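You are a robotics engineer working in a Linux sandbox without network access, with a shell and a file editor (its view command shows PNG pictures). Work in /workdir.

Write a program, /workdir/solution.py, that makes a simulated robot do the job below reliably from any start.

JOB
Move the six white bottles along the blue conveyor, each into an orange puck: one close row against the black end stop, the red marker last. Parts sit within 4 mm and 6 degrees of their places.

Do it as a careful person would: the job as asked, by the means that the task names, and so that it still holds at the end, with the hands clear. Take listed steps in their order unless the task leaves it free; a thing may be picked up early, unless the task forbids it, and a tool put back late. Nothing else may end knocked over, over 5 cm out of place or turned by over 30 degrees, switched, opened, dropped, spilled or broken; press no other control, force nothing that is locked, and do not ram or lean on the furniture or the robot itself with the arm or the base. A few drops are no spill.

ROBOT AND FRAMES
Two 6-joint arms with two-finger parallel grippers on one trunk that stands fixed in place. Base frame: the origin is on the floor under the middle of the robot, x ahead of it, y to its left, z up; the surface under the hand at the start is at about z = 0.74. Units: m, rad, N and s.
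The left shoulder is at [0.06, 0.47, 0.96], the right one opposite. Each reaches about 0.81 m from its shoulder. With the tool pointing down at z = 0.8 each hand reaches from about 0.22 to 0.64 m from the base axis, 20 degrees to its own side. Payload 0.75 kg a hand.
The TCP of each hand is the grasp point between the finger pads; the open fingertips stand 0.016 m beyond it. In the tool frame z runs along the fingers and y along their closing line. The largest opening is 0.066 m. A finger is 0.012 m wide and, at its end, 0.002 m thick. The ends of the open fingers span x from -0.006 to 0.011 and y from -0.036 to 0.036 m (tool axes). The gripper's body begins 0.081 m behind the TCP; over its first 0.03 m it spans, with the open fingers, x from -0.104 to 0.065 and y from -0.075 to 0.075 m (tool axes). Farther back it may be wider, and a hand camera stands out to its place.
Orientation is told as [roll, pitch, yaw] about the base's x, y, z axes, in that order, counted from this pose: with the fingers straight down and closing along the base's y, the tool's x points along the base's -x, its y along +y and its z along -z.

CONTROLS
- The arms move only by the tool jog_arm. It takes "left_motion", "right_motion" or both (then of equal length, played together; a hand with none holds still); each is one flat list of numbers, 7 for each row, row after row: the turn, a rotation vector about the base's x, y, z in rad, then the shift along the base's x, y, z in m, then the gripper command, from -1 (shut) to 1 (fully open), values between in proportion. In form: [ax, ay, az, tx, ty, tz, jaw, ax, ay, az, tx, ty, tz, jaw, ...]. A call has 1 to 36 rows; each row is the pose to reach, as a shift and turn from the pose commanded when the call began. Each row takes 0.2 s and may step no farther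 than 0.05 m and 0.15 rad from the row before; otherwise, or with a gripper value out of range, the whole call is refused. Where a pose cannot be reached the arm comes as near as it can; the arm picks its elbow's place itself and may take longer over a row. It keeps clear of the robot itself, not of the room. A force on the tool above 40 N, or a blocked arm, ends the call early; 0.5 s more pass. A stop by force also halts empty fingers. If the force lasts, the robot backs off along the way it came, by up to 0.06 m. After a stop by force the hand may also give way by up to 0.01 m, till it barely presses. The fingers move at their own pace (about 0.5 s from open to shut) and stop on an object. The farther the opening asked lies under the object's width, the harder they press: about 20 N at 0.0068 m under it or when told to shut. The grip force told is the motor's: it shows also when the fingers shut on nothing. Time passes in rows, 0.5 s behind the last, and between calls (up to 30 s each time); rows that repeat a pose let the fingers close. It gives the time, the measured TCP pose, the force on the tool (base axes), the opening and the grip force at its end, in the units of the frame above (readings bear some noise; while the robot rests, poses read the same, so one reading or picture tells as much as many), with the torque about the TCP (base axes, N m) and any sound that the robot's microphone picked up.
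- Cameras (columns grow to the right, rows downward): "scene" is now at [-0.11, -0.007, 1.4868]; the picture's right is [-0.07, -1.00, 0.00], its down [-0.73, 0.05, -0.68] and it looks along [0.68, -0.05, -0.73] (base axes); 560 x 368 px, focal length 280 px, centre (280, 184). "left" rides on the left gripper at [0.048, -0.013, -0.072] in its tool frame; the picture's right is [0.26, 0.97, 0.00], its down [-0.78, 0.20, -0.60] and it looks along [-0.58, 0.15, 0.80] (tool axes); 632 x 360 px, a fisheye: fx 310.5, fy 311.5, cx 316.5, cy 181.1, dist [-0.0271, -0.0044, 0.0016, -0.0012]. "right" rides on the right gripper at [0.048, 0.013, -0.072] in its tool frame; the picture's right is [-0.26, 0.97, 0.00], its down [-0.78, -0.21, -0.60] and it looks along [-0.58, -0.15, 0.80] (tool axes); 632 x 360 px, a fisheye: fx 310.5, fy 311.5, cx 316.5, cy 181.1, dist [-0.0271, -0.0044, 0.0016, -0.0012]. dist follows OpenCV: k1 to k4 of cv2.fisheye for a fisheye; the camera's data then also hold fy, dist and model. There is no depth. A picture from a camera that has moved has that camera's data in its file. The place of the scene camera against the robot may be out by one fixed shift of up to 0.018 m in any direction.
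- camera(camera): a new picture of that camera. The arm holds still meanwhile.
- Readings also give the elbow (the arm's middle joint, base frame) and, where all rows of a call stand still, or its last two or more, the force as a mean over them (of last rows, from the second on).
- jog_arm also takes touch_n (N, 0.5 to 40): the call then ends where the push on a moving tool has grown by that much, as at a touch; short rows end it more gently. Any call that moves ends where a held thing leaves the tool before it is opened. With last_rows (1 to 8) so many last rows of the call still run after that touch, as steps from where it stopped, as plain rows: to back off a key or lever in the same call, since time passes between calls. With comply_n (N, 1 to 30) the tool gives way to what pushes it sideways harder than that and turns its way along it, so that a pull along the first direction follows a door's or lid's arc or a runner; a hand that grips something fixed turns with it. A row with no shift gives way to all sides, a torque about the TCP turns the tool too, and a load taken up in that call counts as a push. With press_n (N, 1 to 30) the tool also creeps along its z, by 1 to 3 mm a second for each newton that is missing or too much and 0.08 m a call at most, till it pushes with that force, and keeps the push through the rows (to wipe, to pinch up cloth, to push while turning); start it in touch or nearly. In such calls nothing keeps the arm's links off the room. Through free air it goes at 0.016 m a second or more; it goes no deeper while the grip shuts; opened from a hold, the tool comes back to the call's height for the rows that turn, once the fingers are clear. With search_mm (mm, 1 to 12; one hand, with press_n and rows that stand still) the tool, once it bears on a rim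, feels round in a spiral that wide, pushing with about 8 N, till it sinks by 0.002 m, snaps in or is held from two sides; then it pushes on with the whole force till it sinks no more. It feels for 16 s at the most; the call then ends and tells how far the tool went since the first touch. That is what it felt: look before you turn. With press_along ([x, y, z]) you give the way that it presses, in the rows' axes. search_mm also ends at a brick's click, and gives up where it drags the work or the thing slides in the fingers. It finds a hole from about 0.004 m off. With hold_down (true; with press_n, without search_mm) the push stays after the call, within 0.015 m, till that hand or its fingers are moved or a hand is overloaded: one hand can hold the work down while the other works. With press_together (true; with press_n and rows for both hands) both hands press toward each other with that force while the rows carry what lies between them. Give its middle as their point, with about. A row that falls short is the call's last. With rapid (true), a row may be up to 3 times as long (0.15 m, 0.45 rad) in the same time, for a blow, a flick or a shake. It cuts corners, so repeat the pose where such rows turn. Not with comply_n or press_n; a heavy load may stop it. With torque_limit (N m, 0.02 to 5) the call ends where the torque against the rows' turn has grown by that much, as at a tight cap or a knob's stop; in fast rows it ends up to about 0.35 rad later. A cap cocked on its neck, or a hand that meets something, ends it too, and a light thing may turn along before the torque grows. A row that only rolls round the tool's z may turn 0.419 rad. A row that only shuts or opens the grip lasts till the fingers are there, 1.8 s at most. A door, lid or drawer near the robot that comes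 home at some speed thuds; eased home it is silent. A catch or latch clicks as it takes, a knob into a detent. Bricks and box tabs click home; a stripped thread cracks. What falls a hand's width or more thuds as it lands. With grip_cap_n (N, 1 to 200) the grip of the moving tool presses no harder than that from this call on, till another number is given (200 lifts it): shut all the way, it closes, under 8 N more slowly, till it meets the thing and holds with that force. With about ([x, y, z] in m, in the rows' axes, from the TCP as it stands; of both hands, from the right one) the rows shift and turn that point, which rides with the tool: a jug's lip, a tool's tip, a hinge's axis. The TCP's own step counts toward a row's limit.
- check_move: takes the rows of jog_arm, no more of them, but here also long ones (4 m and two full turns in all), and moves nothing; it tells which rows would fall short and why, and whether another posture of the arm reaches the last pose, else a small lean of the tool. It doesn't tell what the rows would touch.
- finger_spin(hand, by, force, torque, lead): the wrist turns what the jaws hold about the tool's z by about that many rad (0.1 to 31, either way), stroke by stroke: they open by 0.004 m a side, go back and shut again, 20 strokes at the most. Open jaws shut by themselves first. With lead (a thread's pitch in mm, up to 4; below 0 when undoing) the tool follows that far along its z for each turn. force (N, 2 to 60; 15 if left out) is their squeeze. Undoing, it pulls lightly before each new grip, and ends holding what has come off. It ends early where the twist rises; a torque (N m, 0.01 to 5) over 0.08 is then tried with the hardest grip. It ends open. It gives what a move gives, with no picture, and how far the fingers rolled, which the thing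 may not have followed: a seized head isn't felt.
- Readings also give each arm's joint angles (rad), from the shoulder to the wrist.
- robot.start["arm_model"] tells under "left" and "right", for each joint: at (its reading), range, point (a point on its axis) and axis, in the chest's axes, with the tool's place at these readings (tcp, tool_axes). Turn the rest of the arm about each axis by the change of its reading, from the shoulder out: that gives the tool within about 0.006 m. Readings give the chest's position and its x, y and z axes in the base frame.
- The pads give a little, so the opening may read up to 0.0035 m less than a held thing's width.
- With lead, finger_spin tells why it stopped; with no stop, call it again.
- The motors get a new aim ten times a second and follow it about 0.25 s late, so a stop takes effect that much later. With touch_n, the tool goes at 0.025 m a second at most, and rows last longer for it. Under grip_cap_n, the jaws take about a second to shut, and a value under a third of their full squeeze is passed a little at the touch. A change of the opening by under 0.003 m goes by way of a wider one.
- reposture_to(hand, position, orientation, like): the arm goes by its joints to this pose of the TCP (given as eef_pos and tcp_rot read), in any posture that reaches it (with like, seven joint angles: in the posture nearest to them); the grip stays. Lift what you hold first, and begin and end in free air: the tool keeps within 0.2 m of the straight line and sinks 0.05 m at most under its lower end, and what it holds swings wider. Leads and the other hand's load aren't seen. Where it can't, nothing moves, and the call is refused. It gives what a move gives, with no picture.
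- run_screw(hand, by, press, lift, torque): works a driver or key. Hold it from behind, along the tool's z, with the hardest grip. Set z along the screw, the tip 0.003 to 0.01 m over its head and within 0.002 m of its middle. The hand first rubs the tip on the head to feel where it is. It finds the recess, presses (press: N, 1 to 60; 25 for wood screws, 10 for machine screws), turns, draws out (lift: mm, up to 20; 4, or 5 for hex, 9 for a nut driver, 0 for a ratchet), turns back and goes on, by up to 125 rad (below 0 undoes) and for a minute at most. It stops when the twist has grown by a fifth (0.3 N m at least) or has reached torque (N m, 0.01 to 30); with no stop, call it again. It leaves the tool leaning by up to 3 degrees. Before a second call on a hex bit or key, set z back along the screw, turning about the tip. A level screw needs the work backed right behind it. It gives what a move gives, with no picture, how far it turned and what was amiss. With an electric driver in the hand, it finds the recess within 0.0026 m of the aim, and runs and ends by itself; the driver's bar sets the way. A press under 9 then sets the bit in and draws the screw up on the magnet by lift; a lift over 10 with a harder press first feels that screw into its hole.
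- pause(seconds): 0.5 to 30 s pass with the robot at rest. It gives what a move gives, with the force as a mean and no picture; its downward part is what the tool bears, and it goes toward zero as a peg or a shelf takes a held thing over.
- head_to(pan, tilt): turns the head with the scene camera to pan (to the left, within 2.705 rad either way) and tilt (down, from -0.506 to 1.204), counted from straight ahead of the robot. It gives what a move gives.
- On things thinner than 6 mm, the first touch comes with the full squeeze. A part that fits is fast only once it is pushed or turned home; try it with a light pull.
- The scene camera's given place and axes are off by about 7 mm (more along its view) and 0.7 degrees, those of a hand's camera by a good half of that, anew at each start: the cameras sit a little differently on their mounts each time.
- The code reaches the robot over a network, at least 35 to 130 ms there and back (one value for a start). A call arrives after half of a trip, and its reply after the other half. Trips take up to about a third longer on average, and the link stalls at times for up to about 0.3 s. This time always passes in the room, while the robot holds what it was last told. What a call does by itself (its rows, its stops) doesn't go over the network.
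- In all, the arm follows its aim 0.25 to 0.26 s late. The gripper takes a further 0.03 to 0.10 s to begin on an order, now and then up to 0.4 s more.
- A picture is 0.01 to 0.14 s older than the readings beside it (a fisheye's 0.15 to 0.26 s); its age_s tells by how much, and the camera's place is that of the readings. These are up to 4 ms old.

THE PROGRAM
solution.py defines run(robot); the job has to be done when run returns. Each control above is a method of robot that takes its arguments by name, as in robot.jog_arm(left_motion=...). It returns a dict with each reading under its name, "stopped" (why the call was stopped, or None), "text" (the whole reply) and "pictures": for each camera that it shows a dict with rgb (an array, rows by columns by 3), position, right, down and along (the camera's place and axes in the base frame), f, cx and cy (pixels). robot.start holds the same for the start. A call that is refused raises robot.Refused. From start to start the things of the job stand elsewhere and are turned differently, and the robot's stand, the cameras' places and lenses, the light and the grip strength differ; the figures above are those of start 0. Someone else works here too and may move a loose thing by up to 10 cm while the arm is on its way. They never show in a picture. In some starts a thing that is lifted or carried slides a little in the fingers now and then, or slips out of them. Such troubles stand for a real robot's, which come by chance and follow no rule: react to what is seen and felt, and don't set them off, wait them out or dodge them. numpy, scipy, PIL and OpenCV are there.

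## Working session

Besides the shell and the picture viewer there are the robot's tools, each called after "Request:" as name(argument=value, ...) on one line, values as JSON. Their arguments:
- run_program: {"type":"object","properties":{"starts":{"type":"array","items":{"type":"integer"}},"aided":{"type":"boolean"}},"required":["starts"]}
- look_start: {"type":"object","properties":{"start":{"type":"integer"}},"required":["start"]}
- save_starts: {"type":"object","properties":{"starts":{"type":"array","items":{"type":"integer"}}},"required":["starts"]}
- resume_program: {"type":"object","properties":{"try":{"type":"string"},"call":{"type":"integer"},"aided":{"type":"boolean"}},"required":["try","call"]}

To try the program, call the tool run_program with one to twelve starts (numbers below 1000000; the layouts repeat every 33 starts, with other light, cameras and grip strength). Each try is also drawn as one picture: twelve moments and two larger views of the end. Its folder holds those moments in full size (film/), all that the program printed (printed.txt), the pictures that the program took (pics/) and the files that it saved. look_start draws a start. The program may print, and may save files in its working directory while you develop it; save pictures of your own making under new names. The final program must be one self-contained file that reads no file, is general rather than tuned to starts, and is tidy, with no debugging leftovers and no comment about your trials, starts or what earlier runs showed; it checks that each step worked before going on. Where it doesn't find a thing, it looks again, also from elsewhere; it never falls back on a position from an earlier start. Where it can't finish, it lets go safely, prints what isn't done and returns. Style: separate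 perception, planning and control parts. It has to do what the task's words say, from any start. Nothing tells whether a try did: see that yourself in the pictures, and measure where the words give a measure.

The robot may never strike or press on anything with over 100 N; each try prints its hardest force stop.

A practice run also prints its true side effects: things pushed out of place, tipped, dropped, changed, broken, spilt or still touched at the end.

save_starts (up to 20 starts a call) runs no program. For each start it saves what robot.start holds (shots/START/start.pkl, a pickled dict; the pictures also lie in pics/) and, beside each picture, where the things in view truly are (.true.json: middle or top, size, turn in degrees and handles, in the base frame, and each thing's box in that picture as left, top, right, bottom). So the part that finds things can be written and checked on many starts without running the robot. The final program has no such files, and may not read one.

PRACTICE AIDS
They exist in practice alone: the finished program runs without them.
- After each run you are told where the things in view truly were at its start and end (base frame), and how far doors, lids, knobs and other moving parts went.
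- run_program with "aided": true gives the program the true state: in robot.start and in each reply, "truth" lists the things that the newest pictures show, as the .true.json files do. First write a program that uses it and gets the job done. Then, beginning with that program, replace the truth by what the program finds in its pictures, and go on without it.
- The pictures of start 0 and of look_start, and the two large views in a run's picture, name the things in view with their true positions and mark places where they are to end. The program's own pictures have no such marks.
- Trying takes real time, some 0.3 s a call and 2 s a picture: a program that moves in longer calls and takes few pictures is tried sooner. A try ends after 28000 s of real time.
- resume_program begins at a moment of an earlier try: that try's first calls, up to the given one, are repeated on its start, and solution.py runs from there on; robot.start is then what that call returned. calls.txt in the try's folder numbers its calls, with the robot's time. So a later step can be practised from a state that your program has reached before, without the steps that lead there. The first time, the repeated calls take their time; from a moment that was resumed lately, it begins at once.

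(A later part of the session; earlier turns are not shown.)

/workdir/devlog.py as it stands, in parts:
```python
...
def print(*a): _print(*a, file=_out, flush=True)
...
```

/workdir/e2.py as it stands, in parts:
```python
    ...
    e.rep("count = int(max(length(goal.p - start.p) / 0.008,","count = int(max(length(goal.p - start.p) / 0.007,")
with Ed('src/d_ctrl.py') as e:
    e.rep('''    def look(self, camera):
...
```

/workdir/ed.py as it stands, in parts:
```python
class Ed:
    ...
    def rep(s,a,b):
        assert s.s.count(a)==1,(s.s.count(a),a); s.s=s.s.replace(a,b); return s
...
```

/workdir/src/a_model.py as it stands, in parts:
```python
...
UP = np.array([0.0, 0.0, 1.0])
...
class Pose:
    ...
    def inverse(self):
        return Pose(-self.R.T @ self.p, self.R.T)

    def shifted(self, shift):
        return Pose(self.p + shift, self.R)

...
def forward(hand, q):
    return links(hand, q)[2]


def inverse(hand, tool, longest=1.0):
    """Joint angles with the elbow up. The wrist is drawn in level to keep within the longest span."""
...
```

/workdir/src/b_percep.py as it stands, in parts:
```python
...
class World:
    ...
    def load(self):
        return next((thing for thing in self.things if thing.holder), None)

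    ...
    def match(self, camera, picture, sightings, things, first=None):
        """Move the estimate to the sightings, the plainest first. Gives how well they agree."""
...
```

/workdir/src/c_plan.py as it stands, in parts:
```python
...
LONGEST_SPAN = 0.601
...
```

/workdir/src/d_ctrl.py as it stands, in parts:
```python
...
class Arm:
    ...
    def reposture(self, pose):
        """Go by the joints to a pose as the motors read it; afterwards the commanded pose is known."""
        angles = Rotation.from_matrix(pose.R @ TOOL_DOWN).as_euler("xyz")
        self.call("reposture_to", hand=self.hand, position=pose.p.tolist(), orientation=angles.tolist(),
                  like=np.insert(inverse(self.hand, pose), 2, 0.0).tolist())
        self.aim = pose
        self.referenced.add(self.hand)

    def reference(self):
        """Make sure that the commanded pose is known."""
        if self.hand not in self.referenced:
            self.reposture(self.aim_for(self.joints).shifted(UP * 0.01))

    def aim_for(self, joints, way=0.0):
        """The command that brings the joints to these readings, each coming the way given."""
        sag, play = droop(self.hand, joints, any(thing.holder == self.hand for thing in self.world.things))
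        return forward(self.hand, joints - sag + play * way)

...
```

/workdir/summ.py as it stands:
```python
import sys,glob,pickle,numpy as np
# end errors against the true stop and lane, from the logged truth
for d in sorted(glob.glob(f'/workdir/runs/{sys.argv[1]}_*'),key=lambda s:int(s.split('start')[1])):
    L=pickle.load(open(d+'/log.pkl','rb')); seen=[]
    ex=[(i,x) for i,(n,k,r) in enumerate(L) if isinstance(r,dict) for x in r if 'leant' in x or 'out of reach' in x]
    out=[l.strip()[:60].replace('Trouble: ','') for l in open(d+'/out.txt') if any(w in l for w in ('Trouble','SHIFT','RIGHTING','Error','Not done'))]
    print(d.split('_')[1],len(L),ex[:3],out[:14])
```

Request:
run_program(starts=[100,103,104,106,81,84,85,133,136,137,166,170], aided=true)

```text
start 100: the program ran to its end; ended at 608 s after 327 calls; force stops 0; side effects: none; picture: runs/023_start100/film.png
truly, at the start (base frame, m): orange puck middle [0.406, -0.251, 0.754], turned -39.0 degrees; white bottle middle [0.617, 0.185, 0.85], turned -62.0 degrees; orange puck middle [0.426, -0.167, 0.754], turned -19.0 degrees; white bottle middle [0.614, 0.237, 0.85], turned -53.0 degrees; orange puck middle [0.445, -0.036, 0.754], turned -7.0 degrees; white bottle middle [0.616, 0.289, 0.85], turned -60.0 degrees; orange puck middle [0.534, 0.03, 0.754], turned 135.0 degrees; white bottle middle [0.614, 0.341, 0.85], turned -112.0 degrees; orange puck middle [0.486, 0.13, 0.754], turned 41.0 degrees; white bottle middle [0.615, 0.393, 0.85], turned -90.0 degrees; orange puck middle [0.386, 0.091, 0.754], turned -94.0 degrees; white bottle middle [0.617, 0.445, 0.85], turned -61.0 degrees; red lot marker middle [0.409, 0.254, 0.788], turned 175.0 degrees
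truly, at the end (base frame, m): orange puck middle [0.615, -0.315, 0.816], turned 6.0 degrees; white bottle middle [0.615, -0.315, 0.856], turned -103.0 degrees; orange puck middle [0.614, -0.265, 0.816], turned -89.0 degrees; white bottle middle [0.614, -0.266, 0.856], turned -157.0 degrees; orange puck middle [0.616, -0.215, 0.816], turned -91.0 degrees; white bottle middle [0.615, -0.215, 0.856], turned -90.0 degrees; orange puck middle [0.613, -0.113, 0.816], turned 124.0 degrees; white bottle middle [0.615, -0.164, 0.856], turned 155.0 degrees; orange puck middle [0.613, -0.063, 0.816], turned -6.0 degrees; white bottle middle [0.613, -0.114, 0.856], turned -138.0 degrees; orange puck middle [0.615, -0.164, 0.816], turned -160.0 degrees; white bottle middle [0.613, -0.064, 0.856], turned -129.0 degrees; red lot marker middle [0.617, -0.014, 0.85], turned -162.0 degrees
done

start 103: the program ran to its end; ended at 576 s after 293 calls; force stops 0; side effects: none; picture: runs/023_start103/film.png
truly, at the start (base frame, m): orange puck middle [0.367, -0.386, 0.754], turned 75.0 degrees; white bottle middle [0.562, 0.016, 0.85], turned -1.0 degrees; orange puck middle [0.462, -0.28, 0.754], turned -120.0 degrees; white bottle middle [0.564, 0.087, 0.85], turned -53.0 degrees; orange puck middle [0.442, -0.154, 0.754], turned 65.0 degrees; white bottle middle [0.566, 0.139, 0.85], turned -60.0 degrees; orange puck middle [0.328, -0.141, 0.754], turned -111.0 degrees; white bottle middle [0.564, 0.191, 0.85], turned -112.0 degrees; orange puck middle [0.339, -0.008, 0.754], turned -95.0 degrees; white bottle middle [0.565, 0.243, 0.85], turned -90.0 degrees; orange puck middle [0.495, -0.06, 0.754], turned 150.0 degrees; white bottle middle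 [0.567, 0.295, 0.85], turned -61.0 degrees; red lot marker middle [0.431, 0.067, 0.788], turned -144.0 degrees
truly, at the end (base frame, m): orange puck middle [0.565, -0.465, 0.816], turned 131.0 degrees; white bottle middle [0.565, -0.466, 0.856], turned -77.0 degrees; orange puck middle [0.565, -0.366, 0.816], turned -81.0 degrees; white bottle middle [0.565, -0.416, 0.856], turned -124.0 degrees; orange puck middle [0.565, -0.314, 0.816], turned -46.0 degrees; white bottle middle [0.565, -0.365, 0.856], turned -123.0 degrees; orange puck middle [0.564, -0.416, 0.816], turned -115.0 degrees; white bottle middle [0.565, -0.315, 0.856], turned -175.0 degrees; orange puck middle [0.566, -0.265, 0.816], turned -101.0 degrees; white bottle middle [0.566, -0.264, 0.856], turned -151.0 degrees; orange puck middle [0.565, -0.215, 0.816], turned 103.0 degrees; white bottle middle [0.565, -0.216, 0.856], turned -122.0 degrees; red lot marker middle [0.564, -0.166, 0.85], turned 163.0 degrees
done

start 104: the program ran to its end; ended at 651 s after 357 calls; force stops 0; side effects: none; picture: runs/023_start104/film.png
truly, at the start (base frame, m): orange puck middle [0.328, -0.246, 0.754], turned 24.0 degrees; white bottle middle [0.567, 0.135, 0.85], turned -62.0 degrees; orange puck middle [0.493, -0.184, 0.754], turned -81.0 degrees; white bottle middle [0.564, 0.187, 0.85], turned -53.0 degrees; orange puck middle [0.341, 0.046, 0.754], turned -147.0 degrees; white bottle middle [0.566, 0.239, 0.85], turned -60.0 degrees; orange puck middle [0.415, -0.079, 0.754], turned -114.0 degrees; white bottle middle [0.564, 0.291, 0.85], turned -112.0 degrees; orange puck middle [0.497, 0.041, 0.754], turned -73.0 degrees; white bottle middle [0.565, 0.343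, 0.85], turned -90.0 degrees; orange puck middle [0.419, 0.178, 0.754], turned 20.0 degrees; white bottle middle [0.567, 0.395, 0.85], turned -61.0 degrees; red lot marker middle [0.451, 0.257, 0.788], turned -172.0 degrees; leaflet middle [0.744, -0.065, 0.873], turned -94.0 degrees
truly, at the end (base frame, m): orange puck middle [0.565, -0.364, 0.816], turned 58.0 degrees; white bottle middle [0.565, -0.365, 0.856], turned -108.0 degrees; orange puck middle [0.565, -0.313, 0.816], turned -125.0 degrees; white bottle middle [0.565, -0.313, 0.856], turned -92.0 degrees; orange puck middle [0.565, -0.213, 0.816], turned 115.0 degrees; white bottle middle [0.566, -0.264, 0.856], turned -88.0 degrees; orange puck middle [0.566, -0.263, 0.816], turned -117.0 degrees; white bottle middle [0.565, -0.212, 0.856], turned -178.0 degrees; orange puck middle [0.565, -0.162, 0.816], turned -119.0 degrees; white bottle middle [0.564, -0.162, 0.856], turned -153.0 degrees; orange puck middle [0.565, -0.112, 0.816], turned -22.0 degrees; white bottle middle [0.565, -0.113, 0.856], turned -110.0 degrees; red lot marker middle [0.565, -0.062, 0.85], turned 77.0 degrees
done

start 106: the program ran to its end; ended at 623 s after 323 calls; force stops 0; side effects: none; picture: runs/023_start106/film.png
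truly, at the start (base frame, m): orange puck middle [0.386, -0.332, 0.754], turned 92.0 degrees; white bottle middle [0.567, 0.135, 0.85], turned -62.0 degrees; orange puck middle [0.458, -0.214, 0.754], turned 91.0 degrees; white bottle middle [0.564, 0.187, 0.85], turned -53.0 degrees; orange puck middle [0.289, -0.042, 0.754], turned 173.0 degrees; white bottle middle [0.566, 0.239, 0.85], turned -60.0 degrees; orange puck middle [0.49, -0.045, 0.754], turned 103.0 degrees; white bottle middle [0.564, 0.291, 0.85], turned -112.0 degrees; orange puck middle [0.442, 0.037, 0.754], turned 79.0 degrees; white bottle middle [0.565, 0.343, 0.85], turned -90.0 degrees; orange puck middle [0.425, 0.159, 0.754], turned -98.0 degrees; white bottle middle [0.567, 0.395, 0.85], turned -61.0 degrees; red lot marker middle [0.44, 0.282, 0.788], turned -133.0 degrees
truly, at the end (base frame, m): orange puck middle [0.566, -0.365, 0.816], turned 142.0 degrees; white bottle middle [0.565, -0.366, 0.856], turned -120.0 degrees; orange puck middle [0.566, -0.315, 0.816], turned 117.0 degrees; white bottle middle [0.566, -0.315, 0.856], turned -108.0 degrees; orange puck middle [0.566, -0.264, 0.816], turned 164.0 degrees; white bottle middle [0.565, -0.265, 0.856], turned -130.0 degrees; orange puck middle [0.565, -0.214, 0.816], turned 46.0 degrees; white bottle middle [0.565, -0.215, 0.856], turned 173.0 degrees; orange puck middle [0.564, -0.164, 0.816], turned -10.0 degrees; white bottle middle [0.564, -0.165, 0.856], turned -143.0 degrees; orange puck middle [0.565, -0.115, 0.816], turned -113.0 degrees; white bottle middle [0.565, -0.115, 0.856], turned -113.0 degrees; red lot marker middle [0.563, -0.065, 0.85], turned 156.0 degrees
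done

start 81: the program ran to its end; ended at 599 s after 313 calls; force stops 0; side effects: none; picture: runs/023_start81/film.png
truly, at the start (base frame, m): orange puck middle [0.414, -0.268, 0.754], turned 166.0 degrees; white bottle middle [0.567, 0.135, 0.85], turned -62.0 degrees; orange puck middle [0.477, -0.17, 0.754], turned 33.0 degrees; white bottle middle [0.564, 0.187, 0.85], turned -53.0 degrees; orange puck middle [0.501, -0.072, 0.754], turned -38.0 degrees; white bottle middle [0.566, 0.239, 0.85], turned -60.0 degrees; orange puck middle [0.415, 0.0, 0.754], turned 85.0 degrees; white bottle middle [0.564, 0.291, 0.85], turned -112.0 degrees; orange puck middle [0.502, 0.059, 0.754], turned -68.0 degrees; white bottle middle [0.565, 0.343, 0.85], turned -90.0 degrees; orange puck middle [0.335, 0.058, 0.754], turned 159.0 degrees; white bottle middle [0.567, 0.395, 0.85], turned -61.0 degrees; red lot marker middle [0.482, 0.189, 0.788], turned -154.0 degrees; leaflet middle [0.733, 0.011, 0.873], turned -89.0 degrees
truly, at the end (base frame, m): orange puck middle [0.565, -0.365, 0.816], turned -149.0 degrees; white bottle middle [0.565, -0.366, 0.856], turned -120.0 degrees; orange puck middle [0.565, -0.315, 0.816], turned 85.0 degrees; white bottle middle [0.565, -0.315, 0.856], turned -119.0 degrees; orange puck middle [0.565, -0.215, 0.816], turned -77.0 degrees; white bottle middle [0.566, -0.265, 0.856], turned -126.0 degrees; orange puck middle [0.565, -0.264, 0.816], turned -5.0 degrees; white bottle middle [0.564, -0.215, 0.856], turned 171.0 degrees; orange puck middle [0.565, -0.113, 0.816], turned -127.0 degrees; white bottle middle [0.565, -0.164, 0.856], turned -156.0 degrees; orange puck middle [0.566, -0.165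, 0.816], turned 136.0 degrees; white bottle middle [0.566, -0.114, 0.856], turned -107.0 degrees; red lot marker middle [0.566, -0.064, 0.85], turned 134.0 degrees
done

start 84: the program ran to its end; ended at 593 s after 316 calls; force stops 0; side effects: none; picture: runs/023_start84/film.png
truly, at the start (base frame, m): orange puck middle [0.392, -0.219, 0.754], turned -67.0 degrees; white bottle middle [0.567, 0.135, 0.85], turned -62.0 degrees; orange puck middle [0.278, -0.048, 0.754], turned 49.0 degrees; white bottle middle [0.564, 0.187, 0.85], turned -53.0 degrees; orange puck middle [0.484, -0.174, 0.754], turned -85.0 degrees; white bottle middle [0.566, 0.239, 0.85], turned -60.0 degrees; orange puck middle [0.466, -0.061, 0.754], turned -172.0 degrees; white bottle middle [0.564, 0.291, 0.85], turned -112.0 degrees; orange puck middle [0.5, 0.122, 0.754], turned 134.0 degrees; white bottle middle [0.565, 0.343, 0.85], turned -90.0 degrees; orange puck middle [0.396, 0.066, 0.754], turned 48.0 degrees; white bottle middle [0.567, 0.395, 0.85], turned -61.0 degrees; red lot marker middle [0.307, 0.227, 0.788], turned 164.0 degrees
truly, at the end (base frame, m): orange puck middle [0.566, -0.365, 0.816], turned -30.0 degrees; white bottle middle [0.566, -0.365, 0.856], turned -124.0 degrees; orange puck middle [0.565, -0.315, 0.816], turned 35.0 degrees; white bottle middle [0.565, -0.315, 0.856], turned -120.0 degrees; orange puck middle [0.565, -0.264, 0.816], turned -126.0 degrees; white bottle middle [0.565, -0.265, 0.856], turned -126.0 degrees; orange puck middle [0.566, -0.214, 0.816], turned -120.0 degrees; white bottle middle [0.566, -0.214, 0.856], turned -158.0 degrees; orange puck middle [0.566, -0.113, 0.816], turned 78.0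 degrees; white bottle middle [0.566, -0.164, 0.856], turned -153.0 degrees; orange puck middle [0.566, -0.165, 0.816], turned -49.0 degrees; white bottle middle [0.567, -0.114, 0.856], turned -105.0 degrees; red lot marker middle [0.565, -0.063, 0.85], turned 116.0 degrees
done

start 85: the program ran to its end; ended at 604 s after 308 calls; force stops 0; side effects: none; picture: runs/023_start85/film.png
truly, at the start (base frame, m): orange puck middle [0.361, -0.287, 0.754], turned 57.0 degrees; white bottle middle [0.559, 0.108, 0.85], turned -66.0 degrees; orange puck middle [0.366, -0.008, 0.754], turned 76.0 degrees; white bottle middle [0.564, 0.187, 0.85], turned -53.0 degrees; orange puck middle [0.461, -0.08, 0.754], turned 84.0 degrees; white bottle middle [0.566, 0.239, 0.85], turned -60.0 degrees; orange puck middle [0.458, -0.001, 0.754], turned -173.0 degrees; white bottle middle [0.564, 0.291, 0.85], turned -112.0 degrees; orange puck middle [0.452, 0.113, 0.754], turned -112.0 degrees; white bottle middle [0.565, 0.343, 0.85], turned -90.0 degrees; orange puck middle [0.364, 0.09, 0.754], turned -11.0 degrees; white bottle middle [0.567, 0.395, 0.85], turned -61.0 degrees; red lot marker middle [0.42, 0.197, 0.788], turned -120.0 degrees; leaflet middle [0.755, -0.073, 0.873], turned -97.0 degrees
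truly, at the end (base frame, m): orange puck middle [0.566, -0.365, 0.816], turned 99.0 degrees; white bottle middle [0.566, -0.365, 0.856], turned -134.0 degrees; orange puck middle [0.564, -0.315, 0.816], turned 66.0 degrees; white bottle middle [0.564, -0.314, 0.856], turned -120.0 degrees; orange puck middle [0.565, -0.263, 0.816], turned 123.0 degrees; white bottle middle [0.565, -0.264, 0.856], turned -128.0 degrees; orange puck middle [0.565, -0.214, 0.816], turned 103.0 degrees; white bottle middle [0.565, -0.214, 0.856], turned 171.0 degrees; orange puck middle [0.564, -0.113, 0.816], turned -172.0 degrees; white bottle middle [0.565, -0.162, 0.856], turned -155.0 degrees; orange puck middle [0.565, -0.163, 0.816], turned -111.0 degrees; white bottle middle [0.565, -0.114, 0.856], turned -104.0 degrees; red lot marker middle [0.565, -0.063, 0.85], turned -180.0 degrees
done

start 133: the program ran to its end; ended at 573 s after 307 calls; force stops 0; side effects: none; picture: runs/023_start133/film.png
truly, at the start (base frame, m): orange puck middle [0.406, -0.251, 0.754], turned -39.0 degrees; white bottle middle [0.617, 0.185, 0.85], turned -62.0 degrees; orange puck middle [0.426, -0.167, 0.754], turned -19.0 degrees; white bottle middle [0.614, 0.237, 0.85], turned -53.0 degrees; orange puck middle [0.445, -0.036, 0.754], turned -7.0 degrees; white bottle middle [0.616, 0.289, 0.85], turned -60.0 degrees; orange puck middle [0.534, 0.03, 0.754], turned 135.0 degrees; white bottle middle [0.614, 0.341, 0.85], turned -112.0 degrees; orange puck middle [0.486, 0.13, 0.754], turned 41.0 degrees; white bottle middle [0.615, 0.393, 0.85], turned -90.0 degrees; orange puck middle [0.386, 0.091, 0.754], turned -94.0 degrees; white bottle middle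 [0.617, 0.445, 0.85], turned -61.0 degrees; red lot marker middle [0.409, 0.254, 0.788], turned 175.0 degrees
truly, at the end (base frame, m): orange puck middle [0.613, -0.315, 0.816], turned 8.0 degrees; white bottle middle [0.614, -0.315, 0.856], turned -103.0 degrees; orange puck middle [0.615, -0.266, 0.816], turned -12.0 degrees; white bottle middle [0.615, -0.266, 0.856], turned -124.0 degrees; orange puck middle [0.614, -0.215, 0.816], turned -90.0 degrees; white bottle middle [0.614, -0.215, 0.856], turned -121.0 degrees; orange puck middle [0.613, -0.114, 0.816], turned 123.0 degrees; white bottle middle [0.615, -0.165, 0.856], turned -162.0 degrees; orange puck middle [0.614, -0.064, 0.816], turned 7.0 degrees; white bottle middle [0.613, -0.114, 0.856], turned -170.0 degrees; orange puck middle [0.615, -0.164, 0.816], turned -162.0 degrees; white bottle middle [0.615, -0.064, 0.856], turned -128.0 degrees; red lot marker middle [0.616, -0.014, 0.85], turned -165.0 degrees
done

start 136: the program ran to its end; ended at 610 s after 312 calls; force stops 0; side effects: none; picture: runs/023_start136/film.png
truly, at the start (base frame, m): orange puck middle [0.367, -0.386, 0.754], turned 75.0 degrees; white bottle middle [0.562, 0.016, 0.85], turned -1.0 degrees; orange puck middle [0.462, -0.28, 0.754], turned -120.0 degrees; white bottle middle [0.564, 0.087, 0.85], turned -53.0 degrees; orange puck middle [0.442, -0.154, 0.754], turned 65.0 degrees; white bottle middle [0.566, 0.139, 0.85], turned -60.0 degrees; orange puck middle [0.328, -0.141, 0.754], turned -111.0 degrees; white bottle middle [0.564, 0.191, 0.85], turned -112.0 degrees; orange puck middle [0.339, -0.008, 0.754], turned -95.0 degrees; white bottle middle [0.565, 0.243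, 0.85], turned -90.0 degrees; orange puck middle [0.495, -0.06, 0.754], turned 150.0 degrees; white bottle middle [0.567, 0.295, 0.85], turned -61.0 degrees; red lot marker middle [0.431, 0.067, 0.788], turned -144.0 degrees
truly, at the end (base frame, m): orange puck middle [0.565, -0.465, 0.816], turned 131.0 degrees; white bottle middle [0.566, -0.465, 0.856], turned -78.0 degrees; orange puck middle [0.565, -0.365, 0.816], turned -108.0 degrees; white bottle middle [0.566, -0.415, 0.856], turned -123.0 degrees; orange puck middle [0.566, -0.314, 0.816], turned -47.0 degrees; white bottle middle [0.566, -0.365, 0.856], turned -133.0 degrees; orange puck middle [0.565, -0.415, 0.816], turned -116.0 degrees; white bottle middle [0.565, -0.314, 0.856], turned -172.0 degrees; orange puck middle [0.566, -0.264, 0.816], turned -101.0 degrees; white bottle middle [0.566, -0.264, 0.856], turned -138.0 degrees; orange puck middle [0.565, -0.214, 0.816], turned 110.0 degrees; white bottle middle [0.565, -0.215, 0.856], turned -120.0 degrees; red lot marker middle [0.566, -0.164, 0.85], turned 163.0 degrees
done

start 137: the program ran to its end; ended at 620 s after 319 calls; force stops 0; side effects: none; picture: runs/023_start137/film.png
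truly, at the start (base frame, m): orange puck middle [0.328, -0.246, 0.754], turned 24.0 degrees; white bottle middle [0.567, 0.135, 0.85], turned -62.0 degrees; orange puck middle [0.493, -0.184, 0.754], turned -81.0 degrees; white bottle middle [0.564, 0.187, 0.85], turned -53.0 degrees; orange puck middle [0.341, 0.045, 0.754], turned -147.0 degrees; white bottle middle [0.566, 0.239, 0.85], turned -60.0 degrees; orange puck middle [0.415, -0.08, 0.754], turned -114.0 degrees; white bottle middle [0.564, 0.291, 0.85], turned -112.0 degrees; orange puck middle [0.497, 0.041, 0.754], turned -73.0 degrees; white bottle middle [0.565, 0.343, 0.85], turned -90.0 degrees; orange puck middle [0.419, 0.178, 0.754], turned 20.0 degrees; white bottle middle [0.567, 0.395, 0.85], turned -61.0 degrees; red lot marker middle [0.451, 0.257, 0.788], turned -172.0 degrees; leaflet middle [0.744, -0.065, 0.873], turned -95.0 degrees
truly, at the end (base frame, m): orange puck middle [0.565, -0.365, 0.816], turned 57.0 degrees; white bottle middle [0.565, -0.366, 0.856], turned -113.0 degrees; orange puck middle [0.564, -0.313, 0.816], turned -120.0 degrees; white bottle middle [0.564, -0.314, 0.856], turned -102.0 degrees; orange puck middle [0.566, -0.213, 0.816], turned 109.0 degrees; white bottle middle [0.565, -0.263, 0.856], turned -109.0 degrees; orange puck middle [0.564, -0.263, 0.816], turned -119.0 degrees; white bottle middle [0.565, -0.213, 0.856], turned 170.0 degrees; orange puck middle [0.564, -0.163, 0.816], turned -130.0 degrees; white bottle middle [0.565, -0.163, 0.856], turned -155.0 degrees; orange puck middle [0.565, -0.113, 0.816], turned -16.0 degrees; white bottle middle [0.564, -0.114, 0.856], turned -104.0 degrees; red lot marker middle [0.565, -0.063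, 0.85], turned 119.0 degrees
done

start 166: the program ran to its end; ended at 598 s after 313 calls; force stops 0; side effects: none; picture: runs/023_start166/film.png
truly, at the start (base frame, m): orange puck middle [0.406, -0.251, 0.754], turned -39.0 degrees; white bottle middle [0.617, 0.185, 0.85], turned -62.0 degrees; orange puck middle [0.426, -0.167, 0.754], turned -19.0 degrees; white bottle middle [0.614, 0.237, 0.85], turned -53.0 degrees; orange puck middle [0.445, -0.036, 0.754], turned -7.0 degrees; white bottle middle [0.616, 0.289, 0.85], turned -60.0 degrees; orange puck middle [0.534, 0.03, 0.754], turned 135.0 degrees; white bottle middle [0.614, 0.341, 0.85], turned -112.0 degrees; orange puck middle [0.486, 0.13, 0.754], turned 41.0 degrees; white bottle middle [0.615, 0.393, 0.85], turned -90.0 degrees; orange puck middle [0.386, 0.091, 0.754], turned -94.0 degrees; white bottle middle [0.617, 0.445, 0.85], turned -61.0 degrees; red lot marker middle [0.409, 0.254, 0.788], turned 175.0 degrees
truly, at the end (base frame, m): orange puck middle [0.617, -0.315, 0.816], turned 6.0 degrees; white bottle middle [0.616, -0.316, 0.856], turned -103.0 degrees; orange puck middle [0.614, -0.266, 0.816], turned -100.0 degrees; white bottle middle [0.615, -0.266, 0.856], turned -146.0 degrees; orange puck middle [0.616, -0.215, 0.816], turned -10.0 degrees; white bottle middle [0.616, -0.215, 0.856], turned -93.0 degrees; orange puck middle [0.615, -0.114, 0.816], turned 119.0 degrees; white bottle middle [0.615, -0.166, 0.856], turned 165.0 degrees; orange puck middle [0.613, -0.064, 0.816], turned 57.0 degrees; white bottle middle [0.615, -0.114, 0.856], turned -173.0 degrees; orange puck middle [0.615, -0.165, 0.816], turned -166.0 degrees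; white bottle middle [0.613, -0.064, 0.856], turned -142.0 degrees; red lot marker middle [0.617, -0.015, 0.85], turned -163.0 degrees
done

start 170: the program ran to its end; ended at 625 s after 318 calls; force stops 0; side effects: none; picture: runs/023_start170/film.png
truly, at the start (base frame, m): orange puck middle [0.328, -0.246, 0.754], turned 24.0 degrees; white bottle middle [0.567, 0.135, 0.85], turned -62.0 degrees; orange puck middle [0.493, -0.184, 0.754], turned -81.0 degrees; white bottle middle [0.564, 0.187, 0.85], turned -53.0 degrees; orange puck middle [0.341, 0.045, 0.754], turned -147.0 degrees; white bottle middle [0.566, 0.239, 0.85], turned -60.0 degrees; orange puck middle [0.415, -0.08, 0.754], turned -114.0 degrees; white bottle middle [0.564, 0.291, 0.85], turned -112.0 degrees; orange puck middle [0.497, 0.041, 0.754], turned -73.0 degrees; white bottle middle [0.565, 0.343, 0.85], turned -90.0 degrees; orange puck middle [0.419, 0.178, 0.754], turned 20.0 degrees; white bottle middle [0.567, 0.395, 0.85], turned -61.0 degrees; red lot marker middle [0.451, 0.257, 0.788], turned -172.0 degrees
truly, at the end (base frame, m): orange puck middle [0.565, -0.364, 0.816], turned 57.0 degrees; white bottle middle [0.565, -0.364, 0.856], turned -113.0 degrees; orange puck middle [0.565, -0.313, 0.816], turned -123.0 degrees; white bottle middle [0.565, -0.314, 0.856], turned -102.0 degrees; orange puck middle [0.565, -0.214, 0.816], turned 110.0 degrees; white bottle middle [0.565, -0.264, 0.856], turned -119.0 degrees; orange puck middle [0.565, -0.263, 0.816], turned -119.0 degrees; white bottle middle [0.565, -0.214, 0.856], turned -159.0 degrees; orange puck middle [0.566, -0.163, 0.816], turned -119.0 degrees; white bottle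 middle [0.565, -0.163, 0.856], turned -152.0 degrees; orange puck middle [0.564, -0.112, 0.816], turned -22.0 degrees; white bottle middle [0.564, -0.113, 0.856], turned -107.0 degrees; red lot marker middle [0.566, -0.062, 0.85], turned 118.0 degrees
done
```

```bash
cd /workdir && python3 summ.py 023 | cut -c1-260; python3 t35.py 023 | tail -6 | cut -c1-200
```

```text
start81 314 [] []
start84 317 [] []
start85 309 [] []
start100 328 [] ['the left arm stopped in row 9 (left hand): the held', 'a move of the left arm was refused: it found no way']
start103 294 [] []
start104 358 [] ['puck 1 is not where it was', 'the left arm stopped in row 9 (left hand): the held', 'the left arm stopped in row 13 (left hand): the hel']
start106 324 [] []
start133 308 [] []
start136 313 [] ['puck 5 is not seen where it was']
start137 320 [] []
start166 314 [] []
start170 319 [] []
puck along    mean [0.2 0.2 0.8 1.  1.2 1.6 1.2] sd [0.4 1.1 1.  0.6 0.9 1.  1.2] min [ 0. -1. -1.  0.  0.  0. -1.] max [1. 2. 2. 2. 3. 3. 3.]
est-true      mean [0.7 1.2 1.1 1.3 1.8 1.6 2.3] sd [0.3 0.5 0.5 0.4 0.5 0.7 0.7] min [0.3 0.4 0.2 0.6 1.  0.5 1.3] max [1.3 1.9 1.8 1.8 2.6 3.  3.5]
bottle along  mean [-0.3  0.1  0.4  0.8  1.4  0.8] sd [0.6 1.  0.6 1.  0.9 0.8] min [-1. -1.  0. -1.  0. -1.] max [1. 2. 2. 3. 3. 2.]
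puck x        mean [ 0.2 -0.3  0.2  0.2 -0.1 -0.5  0.4] sd [0.9 0.6 0.7 0.4 1.1 0.9 1.1] min [-2. -1. -1.  0. -2. -2. -2.] max [2. 1. 1. 1. 1. 1. 2.]
bottle x      mean [ 0.2 -0.1  0.2  0.  -0.2 -0.2] sd [0.6 0.6 0.6 0.4 1.  1.1] min [-1. -1. -1. -1. -2. -2.] max [1. 1. 1. 1. 1. 2.]
est x err     mean [-0.2 -0.1 -0.1 -0.3 -0.3 -0.2  0.1] sd [0.3 0.4 0.3 0.4 0.5 0.4 0.3] min [-0.8 -0.9 -0.5 -0.9 -0.8 -0.8 -0.4] max [0.5 0.5 0.3 0.4 0.6 0.6 0.6]
```

```bash
cd /workdir && n=$(grep -n "left the tool" runs/023_start100/out.txt | head -1 | cut -d: -f1); sed -n "$((n-5)),$((n+22))p" runs/023_start100/out.txt | cut -c1-330; python3 - <<'E'
import pickle,numpy as np
L=pickle.load(open('/workdir/runs/023_start100/log.pkl','rb'))
i=next(i for i,l in enumerate(L) if isinstance(l[2],str))
for j in range(i-5,i+10):
    n,k,r=L[j]
    print(j,n,{a:(np.round(b,3).tolist() if np.size(b)<8 and not isinstance(b,str) else b if isinstance(b,str) else np.round(b[-7:],3).tolist()) for a,b in k.items()}, r if isinstance(r,str) else (r.get('left_eef_pos'),r.get('left_joint angles'),r.get('left_opening')))
E
```

```text
   placed true [615, -164, 856] t0 err [1.3, 9.9, 0.2] off [0.0, -0.4, 0.0]
212 bottle 4 [611.7, 405.4, 802.0] -> ('left', [430.0, 95.0, 740.0], 95.0, 1.92, [-7.0, -0.0], [-45.0, -0.0])
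   215 look left ..........C.C [617.7, -330.9]
   settle [-0.3, -0.5, 1.1] [-0.3, -0.5, 1.1] 0 
   gripped 0.0273 true [614, 393, 850] t0 err [-2.5, 12.9, 0.2]
   STOPPED 218 stopped in row 9 (left hand): the held thing left the tool; the commanded pose is now the measured one
Trouble: the left arm stopped in row 9 (left hand): the held thing left the tool; the commanded pose is now the measured one
Trouble: a move of the left arm was refused: it found no way there; nothing moved
   230 look left .....C....C.C [617.8, -330.9]
   232 look left .....C....C.C [617.8, -330.9]
   234 look left ..........C.C [617.8, -330.9]
   LOCATE bottle 4  lean 0 69 72 true [615, 394, 850] t0 err [-4.0, 12.5, 0.2]
234 bottle 4 [611.0, 406.5, 802.0] -> ('left', [430.0, 95.0, 740.0], 95.0, 1.97, [-37.0, -0.0], [-45.0, -0.0])
   236 look left ..........C.C [617.8, -330.9]
   settle [2.3, -0.8, 3.4] [1.6, -0.4, 1.5] 2 
   gripped 0.0269 true [614, 394, 850] t0 err [-3.2, 12.4, 0.2]
   242 look left ..........C.. [617.8, -330.9]
   held True shift [0.4, 0.2, 0.0] turn [-0.0, 0.2, -0.0] lean 0.3 true [426, 84, 804] t0 err [-0.1, 10.0, 0.3]
   guide [-2.1, 0.7, -1.8] true [428, 85, 789] t0 err [-0.2, 10.6, 0.4] [0.9, -1.4, 0.5]
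   guide [0.4, 0.1, 1.4] true [428, 86, 788] t0 err [0.1, 10.0, 0.1] [5.3, -5.1, 7.6]
   247 look left .....C....C.. [617.8, -331.0]
   placed true [427, 87, 788] t0 err [-0.1, 10.0, 0.2] off [-3.1, 2.0, -0.0]
247 bottle 4 [426.9, 97.0, 740.0] -> ('right', [615.5, -77.0, 808.0], -103.5, 0.93, [57.0, 35.0], [15.0, 35.0])
   251 look right C....C....C.C [617.8, -331.0]
   settle [0.7, 0.5, 1.1] [0.7, 0.5, 1.1] 0 
   gripped 0.0273 true [428, 87, 788] t0 err [-1.4, 10.1, 0.2]
   255 look right ........C.CC. [617.8, -331.0]
   held True shift [-0.2, -0.8, -0.5] turn [0.4, 0.0, -0.2] lean 0.8 true [614, -88, 896] t0 err [1.9, 10.0, 0.2]
218 jog_arm {'left_motion': [-0.002, -0.007, -0.674, -0.185, -0.316, -0.039, -1.0]} ([0.6055, 0.3913, 0.992], [0.141, 0.806, 0.0, 0.539, 0.003, 1.791, 0.037], 0.0)
219 pause {'seconds': 0.5} ([0.6061, 0.3914, 0.9926], [0.141, 0.812, 0.0, 0.529, 0.003, 1.796, 0.037], 0.0)
220 jog_arm {'left_motion': [0.0, 0.0, 0.0, 0.0, 0.0, 0.0, -1.0]} ([0.6062, 0.3914, 0.9926], [0.141, 0.812, 0.0, 0.527, 0.003, 1.798, 0.037], 0.0)
221 jog_arm {'left_motion': [0.0, 0.0, 0.0, 0.0, 0.0, 0.0, 0.273]} ([0.6064, 0.3918, 0.9926], [0.14, 0.812, 0.0, 0.527, 0.007, 1.798, 0.037], 0.0419)
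222 jog_arm {'left_motion': [-0.006, -0.018, 0.002, -0.013, 0.003, 0.044, 0.273]} ([0.5979, 0.3938, 1.0274], [0.138, 0.826, 0.0, 0.38, 0.007, 1.925, 0.038], 0.0419)
223 reposture_to {'hand': 'left', 'position': [0.597, 0.394, 1.053], 'orientation': [-0.008, -0.043, -0.101], 'like': [-0.138, 0.874, 0.0, 0.196, -0.007, 2.029, -0.041]} it found no way there; nothing moved
224 pause {'seconds': 0.5} ([0.5978, 0.3939, 1.0275], [0.138, 0.824, 0.0, 0.38, 0.007, 1.925, 0.038], 0.0419)
225 jog_arm {'left_motion': [0.0, 0.0, 0.0, 0.0, 0.0, 0.0, 0.273]} ([0.5978, 0.394, 1.0276], [0.138, 0.824, 0.0, 0.382, 0.007, 1.925, 0.038], 0.0419)
226 jog_arm {'left_motion': [0.0, 0.0, 0.0, 0.0, 0.0, 0.0, 0.273]} ([0.5977, 0.3941, 1.0277], [0.138, 0.824, 0.0, 0.382, 0.007, 1.925, 0.038], 0.0419)
227 jog_arm {'left_motion': [0.002, 0.014, 0.002, -0.021, 0.004, 0.029, 0.273]} ([0.5779, 0.3981, 1.0538], [0.134, 0.759, 0.0, 0.412, 0.01, 1.988, 0.038], 0.0419)
228 reposture_to {'hand': 'left', 'position': [0.576, 0.398, 1.078], 'orientation': [-0.01, -0.016, -0.099], 'like': [-0.134, 0.825, 0.0, 0.196, -0.011, 2.105, -0.041]} ([0.5748, 0.3983, 1.0674], [0.134, 0.791, 0.0, 0.302, 0.012, 2.058, 0.038], 0.0419)
229 pause {'seconds': 0.5} ([0.5746, 0.3985, 1.0674], [0.134, 0.791, 0.0, 0.302, 0.01, 2.059, 0.038], 0.0419)
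230 camera {'camera': 'left'} (None, None, None)
231 pause {'seconds': 0.5} ([0.5747, 0.3985, 1.0674], [0.134, 0.791, 0.0, 0.3, 0.01, 2.059, 0.038], 0.0419)
232 camera {'camera': 'left'} (None, None, None)
```

```bash
cd /workdir && python3 - <<'E'
from ed import Ed
with Ed('src/d_ctrl.py') as e:
    e.rep('''            self.reposture(self.aim_for(self.joints).shifted(UP * 0.01))
''','''            raised = self.aim_for(self.joints).shifted(UP * 0.01)
            self.reposture(forward(self.hand, inverse(self.hand, raised, LONGEST_SPAN)))
''')
E
grep -c "held False" runs/02[123]_*/out.txt | grep -v ":0"; python3 - <<'E'
import glob,re,ast,numpy as np,pickle
big=[];F=[];nh=0;tilts=[];st=[]
for d in sorted(glob.glob('/workdir/runs/02[123]_*')):
    for l in open(d+'/out.txt'):
        m=re.match(r'\s*held (\w+) shift (\[.*?\]) turn (\[.*?\]) lean ([\d.]+)',l)
        if m:
            nh+=1; s=np.array(ast.literal_eval(m[2])); t=np.array(ast.literal_eval(m[3]))
            if np.linalg.norm(s)>4.5 or np.linalg.norm(t)>5: big.append((d[-12:],s.tolist(),t.tolist()))
        m=re.match(r'\s*placed true .*? t(\d+) err',l)
        if m and int(m[1])>0: tilts.append((d[-12:],l.strip()))
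        m=re.match(r'\s*settle (\[.*?\]) (\[.*?\]) (\d+)',l)
        if m:
            r=np.array(ast.literal_eval(m[2]))
            if np.hypot(*r[:2])>2.6 or abs(r[2])>4: st.append((d[-12:],r.tolist()))
    L=pickle.load(open(d+'/log.pkl','rb'))
    f=max((np.linalg.norm(r[h+'_wrist_force']),i) for i,(n,k,r) in enumerate(L) if isinstance(r,dict) for h in('left','right') if h+'_wrist_force' in r)
    F.append((round(f[0]),d[-8:],f[1]))
print(nh,len(big));[print(b) for b in big]; print(tilts); print(st); print(sorted(F)[::-1][:6])
E
```

```text
1021 12
('/021_start34', [-3.4, 1.0, -2.9], [-0.5, 0.2, 0.2])
('/021_start34', [9.7, -0.0, 9.0], [0.0, 1.3, -0.0])
('/021_start34', [1.6, 0.1, 5.1], [0.1, 0.2, -0.0])
('/021_start34', [-76.5, 0.2, 31.1], [-0.0, -58.4, 0.0])
('/021_start34', [53.6, 0.6, 2.3], [-0.2, 33.6, 0.0])
('/021_start35', [0.2, -0.0, 5.2], [-0.1, -0.3, -0.0])
('/021_start39', [4.6, 0.2, -3.8], [-0.0, 4.0, 0.0])
('/021_start40', [42.1, 0.6, -4.1], [-0.1, 27.6, 0.0])
('/021_start41', [0.6, 0.0, 10.3], [0.0, -0.2, -0.0])
('/021_start41', [-0.4, 0.6, 6.1], [-0.3, -0.1, 0.0])
('/022_start46', [1.8, 0.4, 6.8], [-0.1, 0.1, 0.0])
('/022_start50', [0.2, -0.3, 5.7], [0.2, -0.9, -0.1])
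[]
[('/021_start38', [-1.3, 0.7, 5.6]), ('/021_start38', [-2.3, -1.7, -7.3]), ('/021_start38', [-2.3, -1.5, -7.4]), ('/021_start38', [-3.1, 0.5, 1.2]), ('/021_start40', [-1.7, -2.2, -3.6]), ('/021_start40', [-1.5, -1.1, -8.8]), ('/021_start40', [-1.5, -1.5, -7.0]), ('/021_start40', [-1.7, -1.9, -5.9]), ('/021_start40', [-1.4, -0.6, -6.9]), ('/021_start40', [-1.8, -1.4, -5.4]), ('/021_start40', [-0.9, -1.3, -7.9]), ('/021_start40', [-1.6, -2.7, -1.6]), ('/022_start74', [-0.1, -0.2, 4.8]), ('/023_start84', [-2.0, -0.6, -4.9])]
[(22, 'start166', 294), (22, 'start137', 244), (22, 'start100', 101), (22, '_start74', 278), (22, '_start67', 277), (22, '_start50', 242)]
```

```bash
cd /workdir && cat exp7.py; echo ------; cat exp9.py | head -30
```

```text
_follow = Arm.follow
_D = {'n': 0, 'rng': np.random.default_rng(int(time.time() * 1e3) % 2 ** 31), 'm': 0, 'off': set()}
def _drop_follow(arm, poses):
    w = arm.world; load = w.load(); rng = _D['rng']
    if load and load.holder == arm.hand and len(poses) > 6:
        across = np.array([w.lane(p @ w.own_pose(load).p)[0] for p in poses])
        if across.min() < -0.08 and across.max() > -0.01 and (_D['m'] < 1 if load.kind == 'marker' else _D['n'] < 2 and rng.random() < 0.25):
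            want = -rng.uniform(0.04, 0.09) if load.kind == 'bottle' else -rng.uniform(0.012, 0.07)
            k = int(np.argmin(np.abs(across - want)))
            last = poses[k].shifted((want - across[k]) * w.pose(w.belt).R[:, 0])
            _follow(arm, poses[:k] + [last]); _D['m' if load.kind == 'marker' else 'n'] += 1
            arm.opening = min(GRIP_WIDTH[load.kind] + 0.012, MAX_OPENING)
            try: arm.send([arm.aim] * 3)
            except Trouble: pass
            print('DROP', load.name, mm(want))
            raise Trouble('dev drop %d' % (_D['n'] + _D['m']))
    _follow(arm, poses)
Arm.follow = _drop_follow
_guide = Hands.guide
def _off_guide(h, t, g, *feet, step):
    if step == 0.003 and t.name not in _D['off']:
        _D['off'].add(t.name)
        if _D['rng'].random() < 0.4:
            off = ring(0.005, 0.0, _D['rng'].uniform(0, 6.28)); print('DROP offset', t.name, mm(off))
            _guide(h, t, g, feet[0] + off + UP * 0.018, step=0.004)
            feet = [feet[0] + off]
    _guide(h, t, g, *feet, step=step)
Hands.guide = _off_guide
------

_D = {'n': 0, 'rng': np.random.default_rng(int(time.time() * 1e3) % 2 ** 31)}
_hover = Hands.hover
def _drop_hover(h, t, site, g):
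    r = _hover(h, t, site, g)
    if t.kind == 'bottle' and site.puck and _D['n'] < 2:
        _D['n'] += 1
        arm = h.arms[t.holder]
        off = ring(_D['rng'].uniform(0.0, 0.012), 0.0, _D['rng'].uniform(-1.5, 1.5)) if _D['n'] == 1 else ring(0.02, 0.0, _D['rng'].uniform(-1, 1))
        arm.move(arm.tool.shifted(off))
        arm.opening = GRIP_WIDTH[t.kind] + 0.012
        try: arm.send([arm.aim] * 3)
        except Trouble: pass
        print('DROP', t.name, mm(off))
        raise Trouble('dev drop %d' % _D['n'])
    return r
Hands.hover = _drop_hover
```

```bash
cd /workdir && cp -r src src_024 && cat src/[a-e]_*.py devlog.py exp7.py > solution.py && python3 -m py_compile solution.py && echo ok
```

```text
ok
```

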